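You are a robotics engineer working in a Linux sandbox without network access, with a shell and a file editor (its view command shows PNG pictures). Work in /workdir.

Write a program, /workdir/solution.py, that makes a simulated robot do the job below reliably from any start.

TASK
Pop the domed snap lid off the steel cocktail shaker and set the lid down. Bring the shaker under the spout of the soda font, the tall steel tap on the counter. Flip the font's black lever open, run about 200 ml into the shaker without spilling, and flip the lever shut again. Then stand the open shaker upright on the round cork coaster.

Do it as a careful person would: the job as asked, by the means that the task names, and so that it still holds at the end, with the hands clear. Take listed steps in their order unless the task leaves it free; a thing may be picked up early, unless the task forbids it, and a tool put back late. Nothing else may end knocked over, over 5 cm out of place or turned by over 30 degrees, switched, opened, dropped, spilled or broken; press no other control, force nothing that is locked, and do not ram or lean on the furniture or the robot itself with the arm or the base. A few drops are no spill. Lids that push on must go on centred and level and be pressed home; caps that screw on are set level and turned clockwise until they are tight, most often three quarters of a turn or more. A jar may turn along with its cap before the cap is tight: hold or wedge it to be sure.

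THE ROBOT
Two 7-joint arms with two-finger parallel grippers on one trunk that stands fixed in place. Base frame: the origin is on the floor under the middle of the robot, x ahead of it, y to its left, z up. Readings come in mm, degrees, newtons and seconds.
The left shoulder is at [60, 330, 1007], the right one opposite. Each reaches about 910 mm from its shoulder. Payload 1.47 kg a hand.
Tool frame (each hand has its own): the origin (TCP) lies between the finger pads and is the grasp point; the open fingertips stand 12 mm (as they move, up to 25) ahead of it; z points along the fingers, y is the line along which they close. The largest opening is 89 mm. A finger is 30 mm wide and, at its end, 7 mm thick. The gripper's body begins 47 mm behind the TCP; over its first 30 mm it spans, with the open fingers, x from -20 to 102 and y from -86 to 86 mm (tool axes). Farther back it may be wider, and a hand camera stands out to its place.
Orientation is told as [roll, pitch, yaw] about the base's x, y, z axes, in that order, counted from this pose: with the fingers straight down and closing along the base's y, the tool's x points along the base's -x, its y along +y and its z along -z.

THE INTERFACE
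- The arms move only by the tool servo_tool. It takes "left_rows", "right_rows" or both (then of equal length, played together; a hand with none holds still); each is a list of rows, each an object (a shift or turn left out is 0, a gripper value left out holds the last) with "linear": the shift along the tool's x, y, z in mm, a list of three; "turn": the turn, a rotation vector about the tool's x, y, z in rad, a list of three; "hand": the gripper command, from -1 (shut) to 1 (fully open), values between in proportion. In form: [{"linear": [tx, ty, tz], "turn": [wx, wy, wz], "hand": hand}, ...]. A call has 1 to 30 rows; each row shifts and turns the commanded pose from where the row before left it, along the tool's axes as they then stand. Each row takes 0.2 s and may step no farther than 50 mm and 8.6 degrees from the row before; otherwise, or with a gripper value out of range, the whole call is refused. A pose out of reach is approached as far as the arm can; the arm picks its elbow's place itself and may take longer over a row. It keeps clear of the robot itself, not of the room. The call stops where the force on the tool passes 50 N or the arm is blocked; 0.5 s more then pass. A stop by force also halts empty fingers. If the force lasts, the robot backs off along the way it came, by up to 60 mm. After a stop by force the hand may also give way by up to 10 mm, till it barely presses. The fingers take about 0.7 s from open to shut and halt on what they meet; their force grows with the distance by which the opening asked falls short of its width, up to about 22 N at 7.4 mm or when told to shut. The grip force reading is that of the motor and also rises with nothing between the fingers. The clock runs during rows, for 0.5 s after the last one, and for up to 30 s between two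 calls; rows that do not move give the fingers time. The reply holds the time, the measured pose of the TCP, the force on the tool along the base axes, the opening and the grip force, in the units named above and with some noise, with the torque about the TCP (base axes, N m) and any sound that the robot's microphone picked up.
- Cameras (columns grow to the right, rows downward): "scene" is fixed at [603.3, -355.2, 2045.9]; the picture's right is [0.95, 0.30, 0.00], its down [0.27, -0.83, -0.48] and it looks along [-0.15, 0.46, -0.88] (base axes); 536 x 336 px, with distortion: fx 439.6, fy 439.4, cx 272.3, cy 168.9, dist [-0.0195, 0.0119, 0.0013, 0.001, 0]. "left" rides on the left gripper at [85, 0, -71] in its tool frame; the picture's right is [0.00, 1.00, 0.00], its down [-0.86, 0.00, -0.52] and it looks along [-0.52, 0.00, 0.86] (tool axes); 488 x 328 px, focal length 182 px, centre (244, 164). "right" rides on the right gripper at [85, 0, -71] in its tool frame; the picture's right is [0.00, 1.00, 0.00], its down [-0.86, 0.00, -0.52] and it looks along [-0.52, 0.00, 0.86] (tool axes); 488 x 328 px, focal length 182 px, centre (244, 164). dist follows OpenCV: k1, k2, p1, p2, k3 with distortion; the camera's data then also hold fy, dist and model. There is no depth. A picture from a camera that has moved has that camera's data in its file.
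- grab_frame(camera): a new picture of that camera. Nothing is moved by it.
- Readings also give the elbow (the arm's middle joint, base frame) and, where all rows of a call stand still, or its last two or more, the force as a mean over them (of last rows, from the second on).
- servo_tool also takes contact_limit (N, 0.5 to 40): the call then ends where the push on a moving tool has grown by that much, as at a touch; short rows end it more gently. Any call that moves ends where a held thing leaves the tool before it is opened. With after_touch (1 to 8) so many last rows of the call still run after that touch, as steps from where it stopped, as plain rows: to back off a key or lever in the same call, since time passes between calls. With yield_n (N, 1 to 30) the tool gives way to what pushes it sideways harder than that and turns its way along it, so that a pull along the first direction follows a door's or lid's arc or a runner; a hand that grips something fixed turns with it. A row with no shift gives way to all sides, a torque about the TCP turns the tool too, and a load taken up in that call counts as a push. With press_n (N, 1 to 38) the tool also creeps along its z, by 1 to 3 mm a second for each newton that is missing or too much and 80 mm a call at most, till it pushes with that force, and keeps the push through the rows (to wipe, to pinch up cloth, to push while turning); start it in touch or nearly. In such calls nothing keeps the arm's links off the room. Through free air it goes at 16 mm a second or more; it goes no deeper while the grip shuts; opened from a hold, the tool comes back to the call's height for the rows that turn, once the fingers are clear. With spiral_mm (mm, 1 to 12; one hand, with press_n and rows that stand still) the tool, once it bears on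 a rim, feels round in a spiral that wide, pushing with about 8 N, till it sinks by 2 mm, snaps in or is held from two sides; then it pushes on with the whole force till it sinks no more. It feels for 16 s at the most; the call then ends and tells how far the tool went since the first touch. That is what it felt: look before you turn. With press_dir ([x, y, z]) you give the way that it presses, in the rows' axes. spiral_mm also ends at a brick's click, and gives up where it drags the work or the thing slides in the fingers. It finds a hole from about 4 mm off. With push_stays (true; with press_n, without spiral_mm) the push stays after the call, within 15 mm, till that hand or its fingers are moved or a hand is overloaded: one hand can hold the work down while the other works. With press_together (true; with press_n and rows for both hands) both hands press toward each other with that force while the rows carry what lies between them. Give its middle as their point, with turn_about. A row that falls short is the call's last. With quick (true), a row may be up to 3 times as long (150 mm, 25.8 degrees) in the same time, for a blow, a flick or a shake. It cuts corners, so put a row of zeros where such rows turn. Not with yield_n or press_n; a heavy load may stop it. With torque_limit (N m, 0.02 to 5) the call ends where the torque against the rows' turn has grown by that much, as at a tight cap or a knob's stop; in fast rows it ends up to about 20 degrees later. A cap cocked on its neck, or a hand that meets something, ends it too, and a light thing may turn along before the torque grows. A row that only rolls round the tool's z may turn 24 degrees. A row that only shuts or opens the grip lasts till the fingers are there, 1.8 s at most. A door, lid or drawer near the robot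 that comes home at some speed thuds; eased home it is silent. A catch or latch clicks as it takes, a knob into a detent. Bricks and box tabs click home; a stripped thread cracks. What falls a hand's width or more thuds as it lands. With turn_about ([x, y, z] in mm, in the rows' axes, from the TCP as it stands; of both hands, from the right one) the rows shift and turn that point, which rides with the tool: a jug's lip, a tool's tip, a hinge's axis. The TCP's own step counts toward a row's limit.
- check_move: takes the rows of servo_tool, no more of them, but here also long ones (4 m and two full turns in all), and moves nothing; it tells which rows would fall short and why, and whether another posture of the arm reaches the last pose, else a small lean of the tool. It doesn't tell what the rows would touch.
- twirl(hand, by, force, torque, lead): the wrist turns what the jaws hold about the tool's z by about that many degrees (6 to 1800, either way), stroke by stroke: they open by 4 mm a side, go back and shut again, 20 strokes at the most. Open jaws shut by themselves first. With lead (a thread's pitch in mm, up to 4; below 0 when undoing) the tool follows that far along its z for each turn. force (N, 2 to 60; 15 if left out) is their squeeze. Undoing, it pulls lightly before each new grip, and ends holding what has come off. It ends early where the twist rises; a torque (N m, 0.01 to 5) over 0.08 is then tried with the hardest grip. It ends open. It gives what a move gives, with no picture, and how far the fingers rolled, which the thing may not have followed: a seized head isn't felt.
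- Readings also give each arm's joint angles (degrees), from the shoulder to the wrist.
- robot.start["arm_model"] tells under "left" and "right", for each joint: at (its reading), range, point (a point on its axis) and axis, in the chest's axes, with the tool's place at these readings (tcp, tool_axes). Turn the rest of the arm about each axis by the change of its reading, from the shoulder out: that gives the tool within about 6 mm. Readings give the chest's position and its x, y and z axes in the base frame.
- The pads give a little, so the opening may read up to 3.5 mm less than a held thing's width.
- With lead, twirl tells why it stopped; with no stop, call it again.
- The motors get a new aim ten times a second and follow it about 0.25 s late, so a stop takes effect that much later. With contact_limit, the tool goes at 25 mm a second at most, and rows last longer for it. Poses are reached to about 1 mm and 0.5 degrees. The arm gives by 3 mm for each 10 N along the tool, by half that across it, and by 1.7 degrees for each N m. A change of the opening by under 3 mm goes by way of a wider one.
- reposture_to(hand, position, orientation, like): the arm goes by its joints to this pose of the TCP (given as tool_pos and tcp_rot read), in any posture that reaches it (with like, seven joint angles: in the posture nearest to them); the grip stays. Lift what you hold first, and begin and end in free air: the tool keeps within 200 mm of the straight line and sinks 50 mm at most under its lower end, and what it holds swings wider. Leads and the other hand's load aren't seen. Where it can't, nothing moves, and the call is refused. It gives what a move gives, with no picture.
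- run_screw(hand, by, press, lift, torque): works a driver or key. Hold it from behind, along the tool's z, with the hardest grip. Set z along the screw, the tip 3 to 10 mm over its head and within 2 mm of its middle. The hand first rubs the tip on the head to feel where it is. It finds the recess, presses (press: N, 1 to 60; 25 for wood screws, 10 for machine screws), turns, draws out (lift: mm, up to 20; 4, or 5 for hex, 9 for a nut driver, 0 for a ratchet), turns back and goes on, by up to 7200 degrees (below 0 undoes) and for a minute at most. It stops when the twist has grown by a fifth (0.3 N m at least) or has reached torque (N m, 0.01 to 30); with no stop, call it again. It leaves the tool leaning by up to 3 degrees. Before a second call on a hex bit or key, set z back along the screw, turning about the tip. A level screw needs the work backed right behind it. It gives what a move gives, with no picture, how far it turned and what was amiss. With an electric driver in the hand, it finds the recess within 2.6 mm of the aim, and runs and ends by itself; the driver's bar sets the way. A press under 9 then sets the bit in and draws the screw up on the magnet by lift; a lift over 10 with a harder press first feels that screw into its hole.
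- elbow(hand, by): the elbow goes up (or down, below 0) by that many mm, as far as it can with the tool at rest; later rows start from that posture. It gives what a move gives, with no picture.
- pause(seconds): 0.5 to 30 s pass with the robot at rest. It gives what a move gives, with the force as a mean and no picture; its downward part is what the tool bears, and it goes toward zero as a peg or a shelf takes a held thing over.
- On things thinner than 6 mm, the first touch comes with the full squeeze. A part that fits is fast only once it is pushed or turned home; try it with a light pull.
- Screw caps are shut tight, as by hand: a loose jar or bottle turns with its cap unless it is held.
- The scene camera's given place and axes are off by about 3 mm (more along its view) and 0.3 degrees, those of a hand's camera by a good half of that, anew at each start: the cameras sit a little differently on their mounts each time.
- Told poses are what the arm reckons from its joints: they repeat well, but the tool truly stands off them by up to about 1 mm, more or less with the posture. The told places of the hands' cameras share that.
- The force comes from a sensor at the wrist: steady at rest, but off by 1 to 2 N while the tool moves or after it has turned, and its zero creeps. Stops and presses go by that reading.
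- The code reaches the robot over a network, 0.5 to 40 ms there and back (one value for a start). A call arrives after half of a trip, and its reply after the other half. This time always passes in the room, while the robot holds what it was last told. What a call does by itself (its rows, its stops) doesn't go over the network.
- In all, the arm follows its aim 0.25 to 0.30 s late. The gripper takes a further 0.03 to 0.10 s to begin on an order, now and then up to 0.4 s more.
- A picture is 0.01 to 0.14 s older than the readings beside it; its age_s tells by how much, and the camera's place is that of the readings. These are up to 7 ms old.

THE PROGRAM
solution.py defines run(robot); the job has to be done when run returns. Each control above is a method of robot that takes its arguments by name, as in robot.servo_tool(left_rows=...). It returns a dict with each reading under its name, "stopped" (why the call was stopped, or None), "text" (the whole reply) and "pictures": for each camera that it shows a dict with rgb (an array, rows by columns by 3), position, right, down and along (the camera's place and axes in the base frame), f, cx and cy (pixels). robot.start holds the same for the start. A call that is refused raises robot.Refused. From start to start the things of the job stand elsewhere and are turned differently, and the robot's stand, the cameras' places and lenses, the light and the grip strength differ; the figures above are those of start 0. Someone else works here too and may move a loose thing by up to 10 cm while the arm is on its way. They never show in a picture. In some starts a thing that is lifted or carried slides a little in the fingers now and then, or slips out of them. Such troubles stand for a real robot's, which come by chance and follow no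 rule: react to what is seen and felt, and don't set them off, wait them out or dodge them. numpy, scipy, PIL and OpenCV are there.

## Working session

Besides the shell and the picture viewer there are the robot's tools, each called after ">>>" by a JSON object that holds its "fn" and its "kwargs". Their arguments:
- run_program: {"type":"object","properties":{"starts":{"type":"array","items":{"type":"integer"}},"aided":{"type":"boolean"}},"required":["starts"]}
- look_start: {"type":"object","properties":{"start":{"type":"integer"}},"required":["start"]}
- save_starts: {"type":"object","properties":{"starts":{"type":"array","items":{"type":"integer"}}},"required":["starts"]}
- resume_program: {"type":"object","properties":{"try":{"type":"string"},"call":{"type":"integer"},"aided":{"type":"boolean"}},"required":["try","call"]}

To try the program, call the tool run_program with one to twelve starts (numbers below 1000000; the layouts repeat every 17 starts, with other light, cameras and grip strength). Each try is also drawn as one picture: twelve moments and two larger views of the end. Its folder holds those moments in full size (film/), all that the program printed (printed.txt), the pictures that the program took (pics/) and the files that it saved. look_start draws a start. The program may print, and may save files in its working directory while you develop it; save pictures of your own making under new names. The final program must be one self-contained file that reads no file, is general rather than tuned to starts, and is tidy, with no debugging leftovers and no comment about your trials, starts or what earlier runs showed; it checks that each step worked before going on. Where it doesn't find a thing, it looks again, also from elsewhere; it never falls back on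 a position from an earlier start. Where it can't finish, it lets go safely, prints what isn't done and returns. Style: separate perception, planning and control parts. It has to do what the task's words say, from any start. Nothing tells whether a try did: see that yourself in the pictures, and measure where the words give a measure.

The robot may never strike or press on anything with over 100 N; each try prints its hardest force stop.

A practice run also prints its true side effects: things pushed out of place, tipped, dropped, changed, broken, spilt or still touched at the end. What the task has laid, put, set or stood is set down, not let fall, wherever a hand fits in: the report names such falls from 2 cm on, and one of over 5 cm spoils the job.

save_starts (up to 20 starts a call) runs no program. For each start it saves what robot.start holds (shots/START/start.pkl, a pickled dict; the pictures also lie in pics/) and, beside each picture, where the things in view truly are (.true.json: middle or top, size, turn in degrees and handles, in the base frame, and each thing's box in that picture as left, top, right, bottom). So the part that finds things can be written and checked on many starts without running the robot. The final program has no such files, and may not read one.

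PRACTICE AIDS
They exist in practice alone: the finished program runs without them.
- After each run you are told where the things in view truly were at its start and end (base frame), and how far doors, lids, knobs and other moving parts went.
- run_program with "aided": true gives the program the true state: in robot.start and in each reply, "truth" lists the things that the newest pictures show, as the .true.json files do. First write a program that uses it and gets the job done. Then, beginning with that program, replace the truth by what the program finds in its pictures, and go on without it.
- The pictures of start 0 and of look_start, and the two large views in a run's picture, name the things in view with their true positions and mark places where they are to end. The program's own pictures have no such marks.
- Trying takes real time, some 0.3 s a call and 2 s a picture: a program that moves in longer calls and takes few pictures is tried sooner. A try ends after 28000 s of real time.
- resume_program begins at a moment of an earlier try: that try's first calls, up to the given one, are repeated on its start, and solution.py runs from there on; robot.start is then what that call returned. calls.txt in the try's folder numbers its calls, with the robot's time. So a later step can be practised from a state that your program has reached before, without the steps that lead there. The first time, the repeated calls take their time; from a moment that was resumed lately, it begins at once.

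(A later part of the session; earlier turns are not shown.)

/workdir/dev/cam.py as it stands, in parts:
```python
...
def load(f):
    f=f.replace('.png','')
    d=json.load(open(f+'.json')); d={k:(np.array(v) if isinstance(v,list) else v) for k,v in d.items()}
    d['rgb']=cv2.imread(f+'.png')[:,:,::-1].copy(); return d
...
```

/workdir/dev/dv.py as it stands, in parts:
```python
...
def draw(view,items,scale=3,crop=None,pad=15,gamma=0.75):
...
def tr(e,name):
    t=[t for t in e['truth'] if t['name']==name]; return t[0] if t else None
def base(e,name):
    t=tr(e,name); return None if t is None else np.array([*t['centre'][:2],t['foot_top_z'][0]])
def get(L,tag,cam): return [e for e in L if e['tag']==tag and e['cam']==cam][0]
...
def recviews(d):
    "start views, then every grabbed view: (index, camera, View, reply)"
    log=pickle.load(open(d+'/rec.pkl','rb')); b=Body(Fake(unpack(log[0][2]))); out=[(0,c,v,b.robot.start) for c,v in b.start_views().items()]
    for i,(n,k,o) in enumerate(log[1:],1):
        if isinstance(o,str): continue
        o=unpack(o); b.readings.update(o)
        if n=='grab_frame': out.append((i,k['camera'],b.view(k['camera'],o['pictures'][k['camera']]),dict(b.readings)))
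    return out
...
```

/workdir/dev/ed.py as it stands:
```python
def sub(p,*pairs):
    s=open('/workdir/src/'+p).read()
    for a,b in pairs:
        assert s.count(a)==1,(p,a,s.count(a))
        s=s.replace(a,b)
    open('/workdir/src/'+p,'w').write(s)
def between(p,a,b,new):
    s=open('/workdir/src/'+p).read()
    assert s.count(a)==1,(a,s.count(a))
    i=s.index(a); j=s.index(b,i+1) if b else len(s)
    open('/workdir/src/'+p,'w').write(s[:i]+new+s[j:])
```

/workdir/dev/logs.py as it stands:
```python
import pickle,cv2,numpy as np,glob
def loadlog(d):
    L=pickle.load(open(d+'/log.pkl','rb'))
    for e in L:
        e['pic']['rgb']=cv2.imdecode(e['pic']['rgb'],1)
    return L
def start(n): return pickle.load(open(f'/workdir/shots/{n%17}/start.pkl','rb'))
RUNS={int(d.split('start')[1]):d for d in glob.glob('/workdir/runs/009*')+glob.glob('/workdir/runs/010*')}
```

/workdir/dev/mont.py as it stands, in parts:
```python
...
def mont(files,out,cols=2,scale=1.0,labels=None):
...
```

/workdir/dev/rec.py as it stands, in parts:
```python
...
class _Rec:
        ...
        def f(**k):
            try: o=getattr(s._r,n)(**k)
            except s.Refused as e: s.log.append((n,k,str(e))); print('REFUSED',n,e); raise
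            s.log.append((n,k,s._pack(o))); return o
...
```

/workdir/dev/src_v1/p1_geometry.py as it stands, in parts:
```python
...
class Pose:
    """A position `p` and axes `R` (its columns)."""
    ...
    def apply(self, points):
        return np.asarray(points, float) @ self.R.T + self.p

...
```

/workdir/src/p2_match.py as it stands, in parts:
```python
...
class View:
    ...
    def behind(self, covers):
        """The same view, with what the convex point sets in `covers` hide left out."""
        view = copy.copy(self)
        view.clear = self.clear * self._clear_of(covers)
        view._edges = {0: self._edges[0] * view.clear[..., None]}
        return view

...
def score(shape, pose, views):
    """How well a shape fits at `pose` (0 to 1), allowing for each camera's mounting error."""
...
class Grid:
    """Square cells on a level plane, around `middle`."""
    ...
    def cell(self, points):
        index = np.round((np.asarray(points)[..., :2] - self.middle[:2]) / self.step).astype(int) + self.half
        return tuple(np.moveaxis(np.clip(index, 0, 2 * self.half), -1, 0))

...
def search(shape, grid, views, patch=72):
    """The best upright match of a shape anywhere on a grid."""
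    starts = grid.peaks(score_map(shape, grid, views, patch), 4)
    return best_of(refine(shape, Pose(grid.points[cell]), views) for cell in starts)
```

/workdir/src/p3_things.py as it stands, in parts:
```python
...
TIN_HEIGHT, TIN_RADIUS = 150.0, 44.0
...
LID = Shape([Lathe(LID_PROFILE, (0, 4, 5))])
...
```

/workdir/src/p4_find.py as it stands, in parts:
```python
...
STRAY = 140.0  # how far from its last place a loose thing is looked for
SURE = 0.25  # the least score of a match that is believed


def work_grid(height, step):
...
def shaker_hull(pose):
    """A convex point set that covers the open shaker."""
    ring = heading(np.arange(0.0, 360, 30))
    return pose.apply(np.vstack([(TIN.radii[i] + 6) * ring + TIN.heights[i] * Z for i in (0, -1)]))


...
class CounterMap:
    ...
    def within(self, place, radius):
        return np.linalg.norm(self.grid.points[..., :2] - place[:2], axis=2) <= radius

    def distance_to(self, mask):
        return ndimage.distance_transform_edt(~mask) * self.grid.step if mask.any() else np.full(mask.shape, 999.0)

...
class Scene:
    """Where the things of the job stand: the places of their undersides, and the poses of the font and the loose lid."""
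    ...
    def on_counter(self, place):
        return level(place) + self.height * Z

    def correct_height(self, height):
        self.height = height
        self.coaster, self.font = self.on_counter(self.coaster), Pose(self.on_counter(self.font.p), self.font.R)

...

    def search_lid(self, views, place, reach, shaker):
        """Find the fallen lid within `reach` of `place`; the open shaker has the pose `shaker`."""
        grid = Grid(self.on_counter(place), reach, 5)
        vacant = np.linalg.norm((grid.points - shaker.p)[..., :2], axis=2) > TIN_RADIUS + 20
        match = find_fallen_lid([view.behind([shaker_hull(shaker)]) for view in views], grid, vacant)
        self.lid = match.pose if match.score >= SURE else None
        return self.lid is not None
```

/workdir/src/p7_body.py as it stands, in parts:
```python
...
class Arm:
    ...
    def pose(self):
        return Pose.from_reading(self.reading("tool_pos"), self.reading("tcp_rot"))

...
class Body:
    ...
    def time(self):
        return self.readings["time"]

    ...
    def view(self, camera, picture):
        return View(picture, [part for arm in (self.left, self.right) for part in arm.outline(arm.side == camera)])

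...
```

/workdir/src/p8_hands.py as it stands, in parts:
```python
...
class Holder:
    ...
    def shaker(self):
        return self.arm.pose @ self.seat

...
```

>>> {"fn": "run_program", "kwargs": {"starts": [0,1,2,3,5,6,9,14], "aided": true}}

```text
start 0: the program ran to its end; ended at 201 s after 126 calls; force stops 0; side effects: none; picture: runs/022_start0/film.png
truly, at the start (base frame, mm): cocktail shaker middle [360.0, 170.0, 975.0], turned -90.0 degrees; coaster middle [330.0, -30.0, 903.0], turned -90.0 degrees; shaker lid middle [360.0, 170.0, 1069.0], turned -90.0 degrees; guest card middle [470.0, -100.0, 900.0], turned 17.0 degrees
truly, at the end (base frame, mm): cocktail shaker middle [327.0, -26.0, 981.0], turned -135.0 degrees; coaster middle [330.0, -30.0, 903.0], turned -90.0 degrees; shaker lid middle [270.0, 109.0, 932.0], turned -10.0 degrees; guest card middle [480.0, 100.0, 900.0], turned -1.0 degrees; guest card middle [500.0, 0.0, 900.0], turned 8.0 degrees; guest card middle [470.0, -100.0, 900.0], turned 17.0 degrees; muddler middle [485.0, 300.0, 914.0], turned -82.0 degrees; soda font lever middle [765.0, -20.0, 1246.0], turned to 0.0 degrees (shut 0.0, open 40.0); drip tray grate middle [710.0, -20.0, 911.0], turned -90.0 degrees; soda font drip tray middle [710.0, -20.0, 909.0], turned -90.0 degrees; syrup pump middle [811.0, 200.0, 1115.0], slid to -0.0 (shut 0.0, open 20.0)
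truly, parts that move: soda font lever turns from 0 (shut) to 40 (open) degrees: 0 at the start, 0 to 39 on the way, 0 at the end; syrup pump slides from 0 (shut) to 20 (open) mm: -0 at the start, -0 to -0 on the way, -0 at the end
REFUSED reposture_to it found no way there; nothing moved
The filled shaker stands on the coaster.
Not done as asked: the lid fell and could not be set down properly.

start 1: the program ran to its end; ended at 253 s after 163 calls; force stops 0; side effects: none; picture: runs/022_start1/film.png
truly, at the start (base frame, mm): cocktail shaker middle [360.0, 120.0, 975.0], turned -90.0 degrees; coaster middle [330.0, -80.0, 903.0], turned -90.0 degrees; shaker lid middle [360.0, 120.0, 1069.0], turned -90.0 degrees; yellow-banded cup middle [490.0, 400.0, 941.0], turned -90.0 degrees; muddler middle [485.0, 250.0, 914.0], turned -82.0 degrees; green-banded cup middle [515.0, 520.0, 941.0], turned -90.0 degrees; guest card middle [470.0, -150.0, 900.0], turned 17.0 degrees; lid middle [840.0, 330.0, 1118.0], turned -98.0 degrees; blue-banded cup middle [630.0, 580.0, 941.0], turned -90.0 degrees; syrup pump middle [811.0, 150.0, 1115.0], slid to -0.0 (shut 0.0, open 20.0); guest card middle [480.0, 50.0, 900.0], turned -1.0 degrees; lid middle [840.0, 460.0, 1129.0], turned -85.0 degrees; red-banded cup middle [500.0, 650.0, 941.0], turned -90.0 degrees
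truly, at the end (base frame, mm): cocktail shaker middle [331.0, -83.0, 981.0], turned -92.0 degrees; coaster middle [330.0, -79.0, 903.0], turned -90.0 degrees; guest card middle [480.0, 50.0, 900.0], turned -1.0 degrees; guest card middle [470.0, -150.0, 900.0], turned 17.0 degrees; guest card middle [500.0, -50.0, 900.0], turned 8.0 degrees; shaker lid middle [570.0, -196.0, 929.0], turned -141.0 degrees; muddler middle [485.0, 250.0, 914.0], turned -82.0 degrees; soda font lever middle [765.0, -70.0, 1246.0], turned to 0.0 degrees (shut 0.0, open 40.0)
truly, parts that move: syrup pump slides from 0 (shut) to 20 (open) mm: -0 at the start, -0 to -0 on the way, -0 at the end; soda font lever turns from 0 (shut) to 40 (open) degrees: 0 at the start, 0 to 38.8 on the way, 0 at the end
The filled shaker stands on the coaster.
Not done as asked: the lid fell and could not be set down properly.

start 2: the program ran to its end; ended at 224 s after 143 calls; force stops 0; side effects: muddler was pushed out of place; picture: runs/022_start2/film.png
truly, at the start (base frame, mm): cocktail shaker middle [360.0, 70.0, 975.0], turned -90.0 degrees; coaster middle [330.0, -130.0, 903.0], turned -90.0 degrees; shaker lid middle [360.0, 70.0, 1069.0], turned -90.0 degrees; yellow-banded cup middle [490.0, 350.0, 941.0], turned -90.0 degrees; green-banded cup middle [515.0, 470.0, 941.0], turned -90.0 degrees; muddler middle [485.0, 200.0, 914.0], turned -82.0 degrees; red-banded cup middle [500.0, 600.0, 941.0], turned -90.0 degrees
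truly, at the end (base frame, mm): cocktail shaker middle [333.0, -130.0, 981.0], turned -98.0 degrees; coaster middle [330.0, -129.0, 903.0], turned -90.0 degrees; guest card middle [480.0, 0.0, 900.0], turned -1.0 degrees; shaker lid middle [528.0, 52.0, 932.0], turned -70.0 degrees; guest card middle [500.0, -100.0, 900.0], turned 8.0 degrees; guest card middle [470.0, -200.0, 900.0], turned 17.0 degrees; muddler middle [476.0, 199.0, 914.0], turned -82.0 degrees; soda font lever middle [765.0, -120.0, 1246.0], turned to -0.0 degrees (shut 0.0, open 40.0); drip tray grate middle [710.0, -120.0, 911.0], turned -90.0 degrees; soda font drip tray middle [710.0, -120.0, 909.0], turned -90.0 degrees; yellow-banded cup middle [490.0, 350.0, 941.0], turned -90.0 degrees
truly, parts that move: soda font lever turns from 0 (shut) to 40 (open) degrees: 0 at the start, 0 to 39.2 on the way, -0 at the end; syrup pump slides from 0 (shut) to 20 (open) mm: -0 at the start, -0 to -0 on the way, -0 at the end
The filled shaker stands on the coaster.
Not done as asked: the lid fell and could not be set down properly.

start 3: the program ran to its end; ended at 206 s after 130 calls; force stops 0; side effects: none; picture: runs/022_start3/film.png
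truly, at the start (base frame, mm): cocktail shaker middle [360.0, 170.0, 975.0], turned -90.0 degrees; coaster middle [330.0, -30.0, 903.0], turned -90.0 degrees; shaker lid middle [360.0, 170.0, 1069.0], turned -90.0 degrees; yellow-banded cup middle [490.0, 450.0, 941.0], turned -90.0 degrees; muddler middle [485.0, 300.0, 914.0], turned -82.0 degrees; green-banded cup middle [515.0, 570.0, 941.0], turned -90.0 degrees; guest card middle [470.0, -100.0, 900.0], turned 17.0 degrees; guest card middle [480.0, 100.0, 900.0], turned -1.0 degrees
truly, at the end (base frame, mm): cocktail shaker middle [329.0, -30.0, 981.0], turned -114.0 degrees; coaster middle [330.0, -30.0, 903.0], turned -90.0 degrees; shaker lid middle [266.0, 87.0, 929.0], turned -95.0 degrees; guest card middle [480.0, 100.0, 900.0], turned -1.0 degrees; guest card middle [500.0, 0.0, 900.0], turned 8.0 degrees; guest card middle [470.0, -100.0, 900.0], turned 17.0 degrees; muddler middle [485.0, 300.0, 914.0], turned -82.0 degrees; soda font lever middle [765.0, -20.0, 1246.0], turned to 0.0 degrees (shut 0.0, open 40.0); drip tray grate middle [710.0, -20.0, 911.0], turned -90.0 degrees; soda font drip tray middle [710.0, -20.0, 909.0], turned -90.0 degrees
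truly, parts that move: soda font lever turns from 0 (shut) to 40 (open) degrees: 0 at the start, 0 to 38.7 on the way, 0 at the end; syrup pump slides from 0 (shut) to 20 (open) mm: -0 at the start, -0 to -0 on the way, -0 at the end
The filled shaker stands on the coaster.

start 5: the program ran to its end; ended at 317 s after 173 calls; force stops 0; side effects: shaker/cap is still touched; shaker/cap was dropped, not set down; picture: runs/022_start5/film.png
truly, at the start (base frame, mm): cocktail shaker middle [360.0, 70.0, 975.0], turned -90.0 degrees; coaster middle [330.0, -130.0, 903.0], turned -90.0 degrees; yellow-banded cup middle [490.0, 350.0, 941.0], turned -90.0 degrees; shaker lid middle [360.0, 70.0, 1069.0], turned -90.0 degrees; green-banded cup middle [515.0, 470.0, 941.0], turned -90.0 degrees; muddler middle [485.0, 200.0, 914.0], turned -82.0 degrees; red-banded cup middle [500.0, 600.0, 941.0], turned -90.0 degrees; blue-banded cup middle [630.0, 530.0, 941.0], turned -90.0 degrees; lid middle [840.0, 280.0, 1118.0], turned -98.0 degrees; lid middle [840.0, 410.0, 1129.0], turned -85.0 degrees
truly, at the end (base frame, mm): cocktail shaker middle [331.0, -126.0, 981.0], turned -124.0 degrees; coaster middle [330.0, -130.0, 903.0], turned -90.0 degrees; guest card middle [480.0, 0.0, 900.0], turned -1.0 degrees; guest card middle [500.0, -100.0, 900.0], turned 8.0 degrees; guest card middle [470.0, -200.0, 900.0], turned 17.0 degrees; muddler middle [485.0, 200.0, 914.0], turned -82.0 degrees; soda font lever middle [765.0, -120.0, 1246.0], turned to 0.0 degrees (shut 0.0, open 40.0); drip tray grate middle [710.0, -120.0, 911.0], turned -90.0 degrees; soda font drip tray middle [710.0, -120.0, 909.0], turned -90.0 degrees; syrup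 pump middle [811.0, 100.0, 1115.0], slid to -0.0 (shut 0.0, open 20.0)
truly, parts that move: soda font lever turns from 0 (shut) to 40 (open) degrees: 0 at the start, 0 to 38.8 on the way, 0 at the end; syrup pump slides from 0 (shut) to 20 (open) mm: -0 at the start, -0 to -0 on the way, -0 at the end
REFUSED reposture_to it found no way there; nothing moved
The filled shaker stands on the coaster.
Not done as asked: the lid fell and could not be set down properly.

start 6: the program ran to its end; ended at 353 s after 192 calls; force stops 0; side effects: shaker/cap is still touched; shaker/cap was dropped, not set down; picture: runs/022_start6/film.png
truly, at the start (base frame, mm): cocktail shaker middle [360.0, 20.0, 975.0], turned -90.0 degrees; coaster middle [330.0, -180.0, 903.0], turned -90.0 degrees; yellow-banded cup middle [490.0, 300.0, 941.0], turned -90.0 degrees; shaker lid middle [360.0, 20.0, 1069.0], turned -90.0 degrees; green-banded cup middle [515.0, 420.0, 941.0], turned -90.0 degrees; muddler middle [485.0, 150.0, 914.0], turned -82.0 degrees; red-banded cup middle [500.0, 550.0, 941.0], turned -90.0 degrees; blue-banded cup middle [630.0, 480.0, 941.0], turned -90.0 degrees
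truly, at the end (base frame, mm): cocktail shaker middle [327.0, -183.0, 981.0], turned -118.0 degrees; coaster middle [330.0, -181.0, 903.0], turned -90.0 degrees; guest card middle [480.0, -50.0, 900.0], turned -1.0 degrees; guest card middle [500.0, -150.0, 900.0], turned 8.0 degrees; guest card middle [470.0, -250.0, 900.0], turned 17.0 degrees; muddler middle [485.0, 150.0, 914.0], turned -82.0 degrees; soda font lever middle [765.0, -170.0, 1246.0], turned to -0.0 degrees (shut 0.0, open 40.0); drip tray grate middle [710.0, -170.0, 911.0], turned -90.0 degrees; soda font drip tray middle [710.0, -170.0, 909.0], turned -90.0 degrees
truly, parts that move: soda font lever turns from 0 (shut) to 40 (open) degrees: 0 at the start, 0 to 38.5 on the way, -0 at the end; syrup pump slides from 0 (shut) to 20 (open) mm: -0 at the start, -0 to -0 on the way, -0 at the end
The filled shaker stands on the coaster.
Not done as asked: the lid fell and could not be set down properly.

start 9: the program ran to its end; ended at 235 s after 150 calls; force stops 0; side effects: none; picture: runs/022_start9/film.png
truly, at the start (base frame, mm): cocktail shaker middle [360.0, 70.0, 975.0], turned -90.0 degrees; coaster middle [330.0, -130.0, 903.0], turned -90.0 degrees; yellow-banded cup middle [490.0, 350.0, 941.0], turned -90.0 degrees; shaker lid middle [360.0, 70.0, 1069.0], turned -90.0 degrees; green-banded cup middle [515.0, 470.0, 941.0], turned -90.0 degrees; muddler middle [485.0, 200.0, 914.0], turned -82.0 degrees; guest card middle [470.0, -200.0, 900.0], turned 17.0 degrees; red-banded cup middle [500.0, 600.0, 941.0], turned -90.0 degrees; blue-banded cup middle [630.0, 530.0, 941.0], turned -90.0 degrees; lid middle [840.0, 280.0, 1118.0], turned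 -98.0 degrees; lid middle [840.0, 410.0, 1129.0], turned -85.0 degrees; guest card middle [500.0, -100.0, 900.0], turned 8.0 degrees
truly, at the end (base frame, mm): cocktail shaker middle [329.0, -133.0, 981.0], turned -135.0 degrees; coaster middle [330.0, -130.0, 903.0], turned -90.0 degrees; shaker lid middle [265.0, -15.0, 929.0], turned -34.0 degrees; guest card middle [480.0, 0.0, 900.0], turned -1.0 degrees; guest card middle [500.0, -100.0, 900.0], turned 8.0 degrees; guest card middle [470.0, -200.0, 900.0], turned 17.0 degrees; muddler middle [485.0, 200.0, 914.0], turned -82.0 degrees; soda font lever middle [765.0, -120.0, 1246.0], turned to 0.0 degrees (shut 0.0, open 40.0); drip tray grate middle [710.0, -120.0, 911.0], turned -90.0 degrees; soda font drip tray middle [710.0, -120.0, 909.0], turned -90.0 degrees; syrup pump middle [811.0, 100.0, 1115.0], slid to -0.0 (shut 0.0, open 20.0)
truly, parts that move: soda font lever turns from 0 (shut) to 40 (open) degrees: 0 at the start, 0 to 38.8 on the way, 0 at the end; syrup pump slides from 0 (shut) to 20 (open) mm: -0 at the start, -0 to -0 on the way, -0 at the end
The filled shaker stands on the coaster.

start 14: the program ran to its end; ended at 205 s after 128 calls; force stops 0; side effects: none; picture: runs/022_start14/film.png
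truly, at the start (base frame, mm): cocktail shaker middle [360.0, 120.0, 975.0], turned -90.0 degrees; coaster middle [330.0, -80.0, 903.0], turned -90.0 degrees; shaker lid middle [360.0, 120.0, 1069.0], turned -90.0 degrees; yellow-banded cup middle [490.0, 400.0, 941.0], turned -90.0 degrees; muddler middle [485.0, 250.0, 914.0], turned -82.0 degrees; green-banded cup middle [515.0, 520.0, 941.0], turned -90.0 degrees
truly, at the end (base frame, mm): cocktail shaker middle [329.0, -81.0, 981.0], turned -111.0 degrees; coaster middle [330.0, -80.0, 903.0], turned -90.0 degrees; shaker lid middle [237.0, 67.0, 929.0], turned -121.0 degrees; guest card middle [480.0, 50.0, 900.0], turned -1.0 degrees; guest card middle [500.0, -50.0, 900.0], turned 8.0 degrees; guest card middle [470.0, -150.0, 900.0], turned 17.0 degrees; muddler middle [485.0, 250.0, 914.0], turned -82.0 degrees; soda font lever middle [765.0, -70.0, 1246.0], turned to 0.0 degrees (shut 0.0, open 40.0); drip tray grate middle [710.0, -70.0, 911.0], turned -90.0 degrees; soda font drip tray middle [710.0, -70.0, 909.0], turned -90.0 degrees
truly, parts that move: soda font lever turns from 0 (shut) to 40 (open) degrees: 0 at the start, 0 to 38.2 on the way, 0 at the end; syrup pump slides from 0 (shut) to 20 (open) mm: -0 at the start, -0 to -0 on the way, -0 at the end
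REFUSED reposture_to it found no way there; nothing moved
The filled shaker stands on the coaster.
Not done as asked: the lid fell and could not be set down properly.
```

```bash
cd /workdir; for s in 5 6; do echo == $s; sed -n '/^remove_lid/,/^bring_to_spout/p' runs/022_start$s/trace.txt | grep -v '  go(\|look_from\|lid_place\|see_shaker\|find_in_hand' | sed 's/\.0\([],]\)/\1/g' | cut -c1-190; done
```

```text
== 5
remove_lid() -> None  #25-83 t170 w77.2/88.7
  pop_lid(P([361.1, 69.6, 1040] z[0, 0, 1]),True) -> True  #25-29 t44 w77.2/36.0
    take_lid([P([358.1, 65.7, 1105] z[0.35, 0.46, -0.82]),P([267.2, -24.1, 964] z[0.32, 0.47, -0.82]),60,P([270, -20, 899] z[0, 0, 1])]) -> True  #25-28 t42 w77.2/36.0
    stands_at([361.1, 69.6, 900.9]) -> None  #28-28 t42 w77.2/36.0
    ['heard: pop']
  set_lid_down(True) -> [337.1, 61.2, 900.9]  #29-34 t50 w77.2/88.7
    leave_lid() -> None  #31-34 t50 w77.2/88.7
      ['heard: thud']
  look_over([361.1, 69.6, 900.9]) -> [View,View]  #34-38 t54 w77.2/88.7
  mouth_is_open([361.1, 69.6, 900.9],[View,View]) -> True  #38-38 t54 w77.2/88.7
  calibrate() -> None  #38-39 t54 w77.2/88.7
  rescue_lid([337.1, 61.2, 900.9]) -> False  #39-83 t170 w77.2/88.7
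    find_lid([337.1, 61.2, 900.9]) -> True  #39-45 t60 w77.2/88.7
      look_over([337.1, 61.2, 900.9]) -> [View,View]  #39-43 t60 w77.2/88.7
      find_fallen_lid([View,View,View,View],Grid,arr) -> M(P([330.1, -112.1, 949.7] z[0.58, -0.58, -0.57]),0.27)  #45-45 t60 w77.2/88.7
    lid_rescue([361.2, 69.4, 900.9],-85.9) -> [P([289, -136.8, 969.1] z[0.24, -0.24, -0.94]),P([243.7, -59.4, 980.6] z[-0.41, 0.41, -0.82]),30,P([270, -20, 959.9] z[0, -0, -1])]  #45-45 t60 
    refine_lid(P([330.1, -112.1, 949.7] z[0.58, -0.58, -0.57]),[View]) -> M(P([326.5, -129.6, 949.7] z[0.74, -0.36, -0.57]),0.17)  #49-49 t78 w77.2/29.6
    take_lid([P([289, -136.8, 969.1] z[0.24, -0.24, -0.94]),P([243.7, -59.4, 980.6] z[-0.41, 0.41, -0.82]),30,P([270, -20, 959.9] z[0, -0, -1])]) -> False  #49-52 t82 w77.2/0.0
    set_lid_down(False) -> [289, -137, 900.9]  #52-55 t88 w77.2/88.7
      leave_lid() -> None  #52-55 t88 w77.2/88.7
    find_lid([289, -137, 900.9]) -> True  #55-61 t95 w77.2/88.7
      look_over([289, -137, 900.9]) -> [View,View]  #55-59 t95 w77.2/88.7
      find_fallen_lid([View,View,View,View],Grid,arr) -> M(P([136.1, -258.6, 949.7] z[-0.32, -0.76, -0.57]),0.26)  #61-61 t95 w77.2/88.7
    lid_rescue([361.2, 69.4, 900.8],-85.9) -> [P([183.5, -265.9, 969.1] z[-0.13, -0.32, -0.94]),P([316.5, -29.3, 980.6] z[0, 0.57, -0.82]),30,P([270, -20, 959.9] z[-0, -0, -1])]  #61-61 t95 
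    refine_lid(P([136.1, -258.6, 949.7] z[-0.32, -0.76, -0.57]),[View]) -> M(P([141.9, -245.7, 949.7] z[0.23, -0.79, -0.57]),0.27)  #65-65 t111 w77.2/29.6
    take_lid([P([183.3, -221.6, 969.1] z[0.1, -0.33, -0.94]),P([316.5, -29.3, 980.6] z[0, 0.57, -0.82]),30,P([270, -20, 959.9] z[-0, -0, -1])]) -> False  #65-68 t116 w77.2/0.0
    set_lid_down(False) -> [183.7, -221.2, 900.9]  #68-71 t121 w77.2/88.7
      leave_lid() -> None  #68-71 t121 w77.2/88.7
    find_lid([183.7, -221.2, 900.9]) -> True  #71-81 t136 w77.2/88.7
      look_over([183.7, -221.2, 900.9]) -> [View,View]  #71-75 t126 w77.2/88.7
      find_fallen_lid([View,View,View,View],Grid,arr) -> M(P([119.2, -323.6, 949.7] z[-0.8, -0.19, -0.57]),0.23)  #77-77 t126 w77.2/88.7
      look_around(function) -> True  #77-81 t136 w77.2/88.7
        find_fallen_lid([View,View,View,View],Grid,arr) -> M(P([133.1, 157.2, 949.7] z[0.09, 0.81, -0.57]),0.31)  #81-81 t136 w77.2/88.7
    lid_rescue([361.2, 69.5, 900.8],-85.9) -> [P([85.6, 150.5, 969.1] z[0.04, 0.34, -0.94]),P([218.5, -5.7, 980.6] z[-0, -0.57, -0.82]),30,P([265, -15, 959.9] z[0, 0, -1])]  #81-81 t136 w77.
    STOP right out of reach at P([139.6, 77.4, 1166.3] z[0.1, 0.44, -0.89]) F[-0.9, -1.1, -0.9] #83
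bring_to_spout() -> None  #83-118 t222 w77.2/88.7
== 6
remove_lid() -> None  #25-112 t211 w76.3/88.7
  pop_lid(P([358, 19.6, 1039] z[0, 0, 1]),True) -> True  #25-29 t44 w76.3/36.0
    take_lid([P([354.7, 15.8, 1104] z[0.37, 0.44, -0.82]),P([266.9, -73.9, 963] z[0.36, 0.45, -0.82]),60,P([270, -70, 898] z[0, 0, 1])]) -> True  #25-28 t42 w76.3/36.0
    stands_at([358, 19.6, 900.2]) -> None  #28-28 t42 w76.3/36.0
    ['heard: pop']
  set_lid_down(True) -> [339.9, 11.2, 900.2]  #29-34 t50 w76.3/88.7
    ['heard: thud']
    leave_lid() -> None  #31-34 t50 w76.3/88.7
  look_over([358, 19.6, 900.2]) -> [View,View]  #34-38 t55 w76.3/88.7
  mouth_is_open([358, 19.6, 900.2],[View,View]) -> True  #38-38 t55 w76.3/88.7
  calibrate() -> None  #38-39 t55 w76.3/88.7
  rescue_lid([339.9, 11.2, 900.2]) -> False  #39-112 t211 w76.3/88.7
    find_lid([339.9, 11.2, 900.2]) -> True  #39-45 t60 w76.3/88.7
      look_over([339.9, 11.2, 900.2]) -> [View,View]  #39-43 t60 w76.3/88.7
      find_fallen_lid([View,View,View,View],Grid,arr) -> M(P([330.9, -166.9, 949] z[0.8, -0.2, -0.57]),0.27)  #45-45 t60 w76.3/88.7
    lid_rescue([358, 19.3, 900.2],-91.3) -> [P([330.7, -118.9, 968.4] z[0.33, -0.08, -0.94]),P([316.5, -79.3, 979.9] z[0, 0.57, -0.82]),30,P([270, -70, 959.2] z[-0, -0, -1])]  #45-45 t60 w76
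    refine_lid(P([330.9, -166.9, 949] z[0.8, -0.2, -0.57]),[View]) -> M(P([331.8, -165.6, 949] z[0.67, -0.47, -0.57]),0.22)  #49-49 t78 w76.3/29.6
    take_lid([P([330.7, -118.9, 968.4] z[0.33, -0.08, -0.94]),P([316.5, -79.3, 979.9] z[0, 0.57, -0.82]),30,P([270, -70, 959.2] z[-0, -0, -1])]) -> False  #49-52 t82 w76.3/0.0
    set_lid_down(False) -> [330.6, -118.7, 900.2]  #52-55 t87 w76.3/88.7
      leave_lid() -> None  #52-55 t87 w76.3/88.7
    find_lid([330.6, -118.7, 900.2]) -> True  #55-61 t94 w76.3/88.7
      look_over([330.6, -118.7, 900.2]) -> [View,View]  #55-59 t94 w76.3/88.7
      find_fallen_lid([View,View,View,View],Grid,arr) -> M(P([333.8, -183.4, 949] z[0.61, -0.54, -0.57]),0.27)  #61-61 t94 w76.3/88.7
    lid_rescue([358.1, 19.3, 900.2],-91.3) -> [P([355.8, -140.9, 968.4] z[0.26, -0.23, -0.94]),P([316.5, -79.3, 979.9] z[0, 0.57, -0.82]),30,P([270, -70, 959.2] z[-0, -0, -1])]  #61-61 t94 w
    refine_lid(P([333.8, -183.4, 949] z[0.61, -0.54, -0.57]),[View]) -> M(P([338.7, -184.1, 949] z[0.66, -0.49, -0.57]),0.17)  #65-65 t110 w76.3/29.6
    take_lid([P([355.8, -140.9, 968.4] z[0.26, -0.23, -0.94]),P([316.5, -79.3, 979.9] z[0, 0.57, -0.82]),30,P([270, -70, 959.2] z[-0, -0, -1])]) -> False  #65-68 t115 w76.3/0.0
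    set_lid_down(False) -> [355.7, -140.8, 900.2]  #68-71 t120 w76.3/88.7
      leave_lid() -> None  #68-71 t120 w76.3/88.7
    find_lid([355.7, -140.8, 900.2]) -> True  #71-81 t136 w76.3/88.7
      look_over([355.7, -140.8, 900.2]) -> [View,View]  #71-75 t127 w76.3/88.7
      find_fallen_lid([View,View,View,View],Grid,arr) -> M(P([330.2, -167.2, 949] z[0.78, -0.24, -0.57]),0.21)  #77-77 t127 w76.3/88.7
      look_around(function) -> True  #77-81 t136 w76.3/88.7
        find_fallen_lid([View,View,View,View],Grid,arr) -> M(P([-32.8, -322.3, 949] z[-0.46, -0.68, -0.57]),0.32)  #81-81 t136 w76.3/88.7
    lid_rescue([358.1, 19.3, 900.2],-91.3) -> [P([12.2, -338.9, 968.4] z[-0.19, -0.28, -0.94]),P([316.5, -79.3, 979.9] z[0, 0.57, -0.82]),30,P([270, -70, 959.2] z[-0, -0, -1])]  #81-81 t136 
    STOP right stopped in row 3 (right hand): the arm was blocked (arm near the robot's body); the commanded pose i at P([12.5, -339.1, 1093.6] z[-0.19, -0.28, -0.94]) F[-0.1, 0.2, -0.2] #84
    refine_lid(P([-32.8, -322.3, 949] z[-0.46, -0.68, -0.57]),[View]) -> M(P([-39.3, -331.9, 949] z[-0.57, -0.59, -0.57]),0.18)  #85-85 t172 w76.3/29.6
    take_lid([P([12.2, -338.9, 968.4] z[-0.19, -0.28, -0.94]),P([316.5, -79.3, 979.9] z[0, 0.57, -0.82]),30,P([270, -70, 959.2] z[-0, -0, -1])]) -> False  #85-87 t174 w76.3/29.6
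      STOP right out of reach at P([12.4, -338.9, 1091.5] z[-0.19, -0.28, -0.94]) F[0, 0.2, 0.1] #86
      STOP right out of reach at P([12.4, -339, 1091.6] z[-0.19, -0.28, -0.94]) F[0, 0.1, -0.2] #87
    set_lid_down(False) -> [12.4, -339, 900.2]  #87-90 t177 w76.3/88.4
      leave_lid() -> None  #87-90 t177 w76.3/88.4
    find_lid([12.4, -339, 900.2]) -> True  #90-96 t185 w76.3/88.4
      look_over([12.4, -339, 900.2]) -> [View,View]  #90-94 t185 w76.3/88.4
      find_fallen_lid([View,View,View,View],Grid,arr) -> M(P([72.1, -349.4, 949] z[0.71, -0.41, -0.57]),0.28)  #96-96 t185 w76.3/88.4
    lid_rescue([357.9, 19.3, 900.1],-91.3) -> [P([38.8, -383.8, 968.4] z[0.3, -0.17, -0.94]),P([230.6, -43.7, 979.9] z[0.41, 0.41, -0.82]),30,P([270, -70, 959.2] z[-0, -0, -1])]  #96-96 t185
    STOP right stopped in row 2 (right hand): the arm was blocked (arm near the robot's body); the commanded pose i at P([38.5, -383.8, 1097.2] z[0.3, -0.17, -0.94]) F[0, 0.1, 0] #99
    refine_lid(P([72.1, -349.4, 949] z[0.71, -0.41, -0.57]),[View]) -> M(P([55.5, -348.2, 949] z[0.76, -0.29, -0.57]),0.14)  #100-100 t200 w76.3/30.4
    take_lid([P([38.8, -383.8, 968.4] z[0.3, -0.17, -0.94]),P([230.6, -43.7, 979.9] z[0.41, 0.41, -0.82]),30,P([270, -70, 959.2] z[-0, -0, -1])]) -> False  #100-102 t201 w76.3/30.4
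      STOP right out of reach at P([38.3, -383.9, 1096] z[0.3, -0.17, -0.94]) F[0.1, 0.1, 0.1] #101
      STOP right out of reach at P([38.3, -383.9, 1096.1] z[0.3, -0.17, -0.94]) F[0.1, 0, 0] #102
    set_lid_down(False) -> [38.3, -383.9, 900.2]  #102-105 t205 w76.3/88.7
      leave_lid() -> None  #102-105 t205 w76.3/88.7
    find_lid([38.3, -383.9, 900.2]) -> True  #105-112 t211 w76.3/88.7
      look_over([38.3, -383.9, 900.2]) -> [View,View]  #105-110 t211 w76.3/88.7
      find_fallen_lid([View,View,View,View],Grid,arr) -> M(P([76.3, -311, 959.2] z[-0, 0, -1]),0.27)  #112-112 t211 w76.3/88.7
bring_to_spout() -> None  #112-142 t263 w76.3/88.7
```

View /workdir/runs/022_start6/film.png

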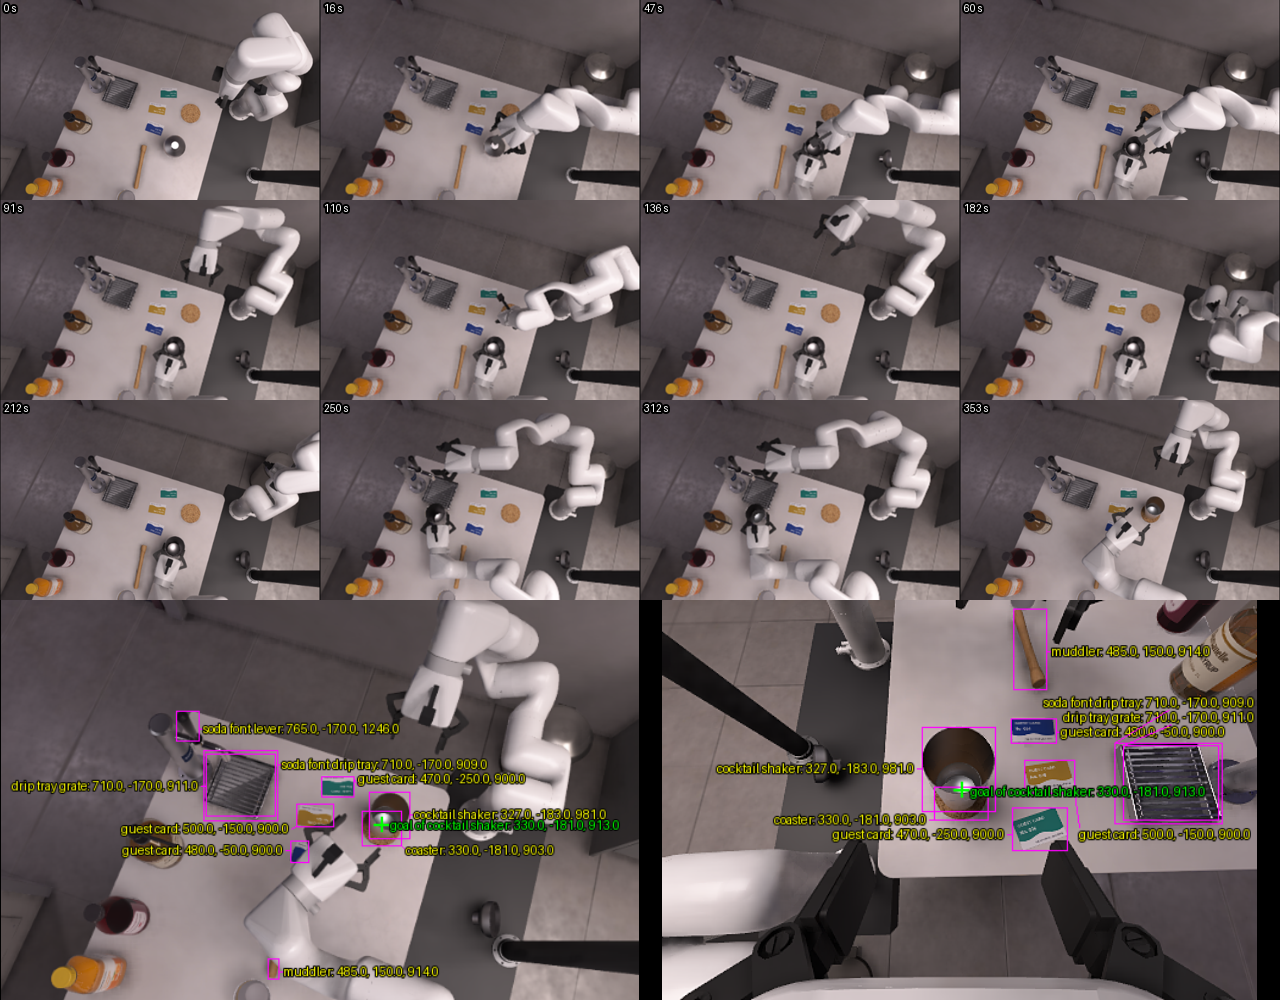

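```bash
cd /workdir; for s in 0 1 2 14; do echo == $s; sed -n '/^  rescue_lid/,/^bring_to_spout/p' runs/022_start$s/trace.txt | grep -v '  go(\|look_from\|lid_place\|see_shaker\|find_in_hand\|look_over\|leave_lid\|inspect\|find_lid(' | sed 's/\.0\([],]\)/\1/g; s/\[View[View,]*\],*//; s/ w[0-9.]*\// w/' | cut -c1-170; done; ls runs | head -40 | tr '\n' ' '
```

```text
== 0
  rescue_lid([347.5, 150.4, 900.5]) -> False  #39-47 t71 w88.8
      find_fallen_lid(Grid,arr) -> M(P([283.6, 113.6, 959.5] z[-0, 0, -1]),0.43)  #45-45 t60 w88.8
    lid_rescue([359.7, 168.8, 900.2],-83.0) -> [P([274.3, 160.1, 980.2] z[0.57, -0, -0.82]),P([255.7, 131.5, 980.2] z[0.57, -0, -0.82]),30,P([265, 85, 959.5] z[-0, 0, -1]
    STOP right out of reach at P([314.7, 145.6, 1196.8] z[0.28, 0.26, -0.93]) F[-0.3, -0.4, -0.4] #47
bring_to_spout() -> None  #47-77 t112 w88.8
== 1
  rescue_lid([367.3, 91, 900.7]) -> False  #39-92 t141 w88.8
      find_fallen_lid(Grid,arr) -> M(P([413.5, 269.9, 949.5] z[0.27, 0.77, -0.57]),0.25)  #45-45 t59 w88.8
    lid_rescue([358.2, 120.2, 900.8],-90.1) -> None  #45-45 t59 w88.8
    bring_to_font() -> None  #45-71 t109 w88.8
      holding_yaw([710, -72, 900.7],20,[97.8, 30.8, -108.8, 155.5, 92.2, 117.1, -148.1]) -> -71.7  #45-45 t59 w88.8
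      lift() -> None  #45-47 t69 w88.8
      carry([663, 70.4, 900.7],-71.7) -> None  #47-69 t108 w88.8
      lift() -> None  #69-71 t109 w88.8
    lid_rescue([662.5, 72.5, 931.9],-71.7) -> [P([365.8, 274.3, 968.9] z[0.11, 0.32, -0.94]),P([365.7, 238.5, 980.4] z[0.57, -0, -0.82]),30,P([375, 285, 959.7] z[-0, 0, -
    STOP right out of reach at P([365.9, 274, 1043.7] z[0.11, 0.32, -0.94]) F[0.1, 0, -0.1] #74
    refine_lid(P([413.5, 269.9, 949.5] z[0.27, 0.77, -0.57]),) -> M(P([429.2, 253.8, 949.5] z[-0.29, 0.76, -0.57]),0.11)  #75-75 t118 w29.6
    take_lid([P([365.8, 274.3, 968.9] z[0.11, 0.32, -0.94]),P([365.7, 238.5, 980.4] z[0.57, -0, -0.82]),30,P([375, 285, 959.7] z[-0, 0, -1])]) -> False  #75-77 t120 w29.6
      STOP right out of reach at P([365.8, 273.9, 1043.9] z[0.11, 0.32, -0.94]) F[0.1, -0.3, -0.2] #76
      STOP right out of reach at P([365.8, 273.9, 1043.9] z[0.11, 0.32, -0.94]) F[-0.1, -0.2, 0.2] #77
    set_lid_down(False) -> [365.8, 273.9, 900.7]  #77-80 t124 w88.8
      find_fallen_lid(Grid,arr) -> M(P([492.9, 392.4, 949.5] z[0.45, 0.68, -0.57]),0.42)  #86-86 t129 w88.8
    lid_rescue([662.5, 72.4, 931.8],-71.7) -> None  #86-86 t129 w88.8
    bring_to_font() -> None  #86-92 t141 w88.8
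      holding_yaw([710, -72, 900.7],20,[66.4, 73.3, -85.8, 113.5, 156.1, 115.6, -103.5]) -> -81.7  #86-86 t129 w88.8
      lift() -> None  #86-88 t137 w88.8
      carry([688.5, 76.4, 900.7],-81.7) -> None  #88-90 t140 w88.8
      lift() -> None  #90-92 t141 w88.8
    lid_rescue([686.3, 73.8, 932.3],-81.7) -> None  #92-92 t141 w88.8
bring_to_spout() -> None  #92-110 t160 w88.8
== 2
  rescue_lid([357.6, 66.1, 902]) -> False  #39-70 t108 w88.7
      find_fallen_lid(Grid,arr) -> M(P([540.6, 158.1, 950.8] z[0.04, -0.82, -0.57]),0.45)  #45-45 t59 w88.7
    lid_rescue([362.1, 69.6, 902.4],-95.6) -> None  #45-45 t59 w88.7
    bring_to_font() -> None  #45-70 t108 w88.7
      holding_yaw([712.5, -119.5, 902],20,[99.7, 24.2, -100.5, 150.8, 94.5, 109.6, -147.3]) -> -84.6  #45-45 t59 w88.7
      lift() -> None  #45-47 t70 w88.7
      carry([698.3, 29.8, 902],-84.6) -> None  #47-68 t106 w88.7
      lift() -> None  #68-70 t108 w88.7
    lid_rescue([698.5, 31.3, 932.5],-84.6) -> None  #70-70 t108 w88.7
bring_to_spout() -> None  #70-87 t126 w88.7
== 14
  rescue_lid([349.2, 113, 900.5]) -> False  #39-47 t70 w88.8
      find_fallen_lid(Grid,arr) -> M(P([237.1, 65.1, 959.5] z[-0, 0, -1]),0.59)  #45-45 t61 w88.8
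    lid_rescue([358.9, 119.8, 900.4],-90.0) -> [P([227.8, 111.6, 980.2] z[0.57, -0, -0.82]),P([260.7, 76.5, 980.2] z[0.57, -0, -0.82]),30,P([270, 30, 959.5] z[-0, 0, -1])
    STOP right out of reach at P([261.9, 108, 1172.8] z[0.55, 0.17, -0.82]) F[0.2, 0.4, 0.5] #47
bring_to_spout() -> None  #47-78 t115 w88.8
002_start1 003_start0 004_start0 005_start0 006_start0 007_start0 008_start0 009_start3 009_start4 009_start6 010_start1 010_start10 010_start11 010_start12 010_start13 010_start14 010_start15 010_start2 010_start5 010_start7 010_start8 010_start9 011_start11 011_start12 011_start13 011_start16 011_start4 011_start7 012_start0 012_start8 013_start10 013_start13 013_start4 013_start5 013_start8 014_start5 015_start0 016_start5 017_start5 018_start13 
```

```bash
cd /workdir; cat > dev/w17.py <<'EOF'
import pickle,glob,sys,numpy as np
for d in sorted(glob.glob('/workdir/runs/0*')):
    try: log=pickle.load(open(d+'/rec.pkl','rb'))
    except Exception as e: continue
    if int(d.split('/')[-1][:3]) in (19,20,21,22): continue
    ev=[]; prev=None
    for i,(n,k,o) in enumerate(log):
        if isinstance(o,str) or 'right_width' not in o: continue
        h=[l for l in o.get('text','').split('\n') if l.startswith('heard')]
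        st=o.get('stopped')
        if (h and 'pop' not in h[0] and 'click' not in h[0]) or (st and ('left the' in st or 'slip' in st)): ev.append(f"#{i} t{o['time']:.0f} {h} {str(st)[:70]} R{np.round(o['right_tool_pos'])} w{o['left_width']}/{o['right_width']} prevR{np.round(prev['right_tool_pos'])}")
        prev=o
    print(d.split('/')[-1],len(log),*ev,sep='\n   ' if ev else ' ')
EOF
python3 dev/w17.py; grep -l thud runs/0*/calls.txt runs/0*/printed.txt 2>/dev/null | head -20
```

```text
011_start11 8
011_start12 8
011_start13 8
011_start16 8
011_start4 8
011_start7 8
012_start0 122
012_start8 69
013_start10 124
013_start13
   148
   #30 t48 ['heard: thud'] stopped in row 7 (right hand): the held thing left the tool; the comma R[ 272.  -29. 1139.] w77.7/0.0 prevR[ 356.   66. 1134.]
013_start4 118
013_start5 119
013_start8 119
018_start13 120
018_start17 134
018_start18 130
018_start19 120
018_start20 42
018_start21 139
runs/010_start13/printed.txt
```

```bash
cd /workdir; cat > /tmp/e.py <<'EOF'
exec(open('/workdir/dev/ed.py').read())
between('p4_find.py','    def search_lid','\n\n\n' if False else None,'''    def search_lid(self, views, place, reach, shaker):
        """Find the fallen lid on the counter within `reach` of `place`; the open shaker has the pose `shaker`."""
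        counter, grid = self.map, Grid(self.on_counter(place), reach, 5)
        taken = ~counter.top | (counter.distance_to(counter.tall) < 30) | counter.within(shaker.p, TIN_RADIUS + 20)
        match = find_fallen_lid([view.behind([shaker_hull(shaker)]) for view in views], grid,
                                ~taken[counter.grid.cell(grid.points)])
        self.lid = match.pose if match.score >= SURE_OF_LID else None
        return self.lid is not None


''')
sub('p4_find.py',("SURE = 0.25  # the least score of a match that is believed\n","SURE = 0.25  # the least score of a match that is believed\nSURE_OF_LID = 0.35  # higher for the fallen lid, which is tried in so many attitudes\n"))
EOF
python3 /tmp/e.py
cat > dev/w18.py <<'EOF'
exec(open('/workdir/dev/dv.py').read())
import re,time
np.set_printoptions(suppress=True,precision=2,linewidth=200); ims=[]
for d in sys.argv[1:]:
    R=recviews(d); T=open(d+'/trace.txt').read()
    m=re.search(r'find_lid\((\[.*?\])\).*#(\d+)-',T)
    if not m: continue
    place=np.array(eval(m.group(1))); k=int(m.group(2))
    V=[r[2] for r in R if r[0]<=7]; sc=Scene(V,V[-3:]); sc.correct_height(900.5)
    rs=[r for r in R if r[0]>k][:4]; V=[r[2] for r in rs]
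    ls=[tr(r[3],'shaker lid') for r in rs]; l=([x for x in ls if x] or [None])[0]
    s=[base(r[3],'cocktail shaker') for r in rs]; s=[x for x in s if x is not None][0]
    got=[]; f=find_fallen_lid
    def find_fallen_lid(*a,f=f): got.append(f(*a)); return got[-1]
    t=time.time(); sc.search_lid(V,place,210,Pose(s)); find_fallen_lid=f; m=got[0]
    print(d[-11:],l and (l['centre'],l.get('tilt')),m.pose.apply(28*Z),m.pose.z,round(m.score,2),[round(score(LID,m.pose,[v]),2) for v in V],round(time.time()-t,1))
    if '022' in d: ims+=[draw(v,[(LID,m.pose)],crop=(240,240),pad=35) for v in V[:2]]
mont(ims[:16],'view/m.png',4,1)
EOF
python3 dev/w18.py runs/022* runs/020* runs/019*
```

```text
/022_start0 ([270.0, 109.0, 932.0], 125) [283.4 113.4 931.5] [-0.  0. -1.] 0.43 [0.45, 0.36, 0.24, 0.47] 6.4
/022_start1 ([570.0, -196.0, 929.0], 0) [357.84 -72.55 933.22] [ 0.8  -0.18 -0.57] 0.25 [0.25, 0.25, 0.14, 0.0] 6.5
022_start14 ([237.0, 67.0, 929.0], 180) [237.1  65.1 931.5] [-0.  0. -1.] 0.59 [0.58, 0.61, 0.46, 0.62] 6.3
/022_start2 ([541.0, 131.0, 932.0], 125) [542.13 135.77 933.22] [ 0.04 -0.82 -0.57] 0.44 [0.47, 0.48, 0.0, 0.38] 6.4
/022_start5 ([-4.0, -94.0, 771.0], 125) [ 334.3 -112.1  931.5] [-0.  0. -1.] 0.38 [0.37, 0.39, 0.02, 0.0] 6.6
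/022_start6 ([-12.0, -57.0, 771.0], 125) [ 353.2  -172.34  933.22] [ 0.8  -0.2  -0.57] 0.27 [0.25, 0.22, 0.12, 0.4] 7.3
/022_start9 ([283.0, 11.0, 932.0], 125) [284.36  11.84 933.22] [-0.79  0.21 -0.57] 0.6 [0.57, 0.54, 0.08, 0.0] 7.7
020_start22 ([346.0, -109.0, 934.0], 5) [ 345.7 -108.6  928.5] [0. 0. 1.] 0.53 [0.5, 0.58, -0.02, 0.5] 7.1
020_start25 ([252.0, 33.0, 932.0], 125) [250.44  31.74 933.22] [ 0.21  0.79 -0.57] 0.45 [0.42, 0.56, 0.07, 0.35] 7.0
020_start29 ([380.0, -48.0, 929.0], 0) [381.3 -46.6 928.5] [0. 0. 1.] 0.54 [0.55, 0.55, 0.03, 0.53] 6.9
019_start24 ([330.0, -92.0, 929.0], 0) [330.6 -92.7 928.5] [0. 0. 1.] 0.65 [0.6, 0.64, 0.04, 0.69] 7.1
019_start26 ([346.0, -56.0, 933.0], 4) [343.5 -56.4 928.5] [0. 0. 1.] 0.53 [0.47, 0.6, -0.01, 0.53] 7.5
019_start27 ([427.0, 22.0, 929.0], 0) [429.4  22.2 928.5] [0. 0. 1.] 0.58 [0.58, 0.58, 0.07, 0.58] 7.1
```

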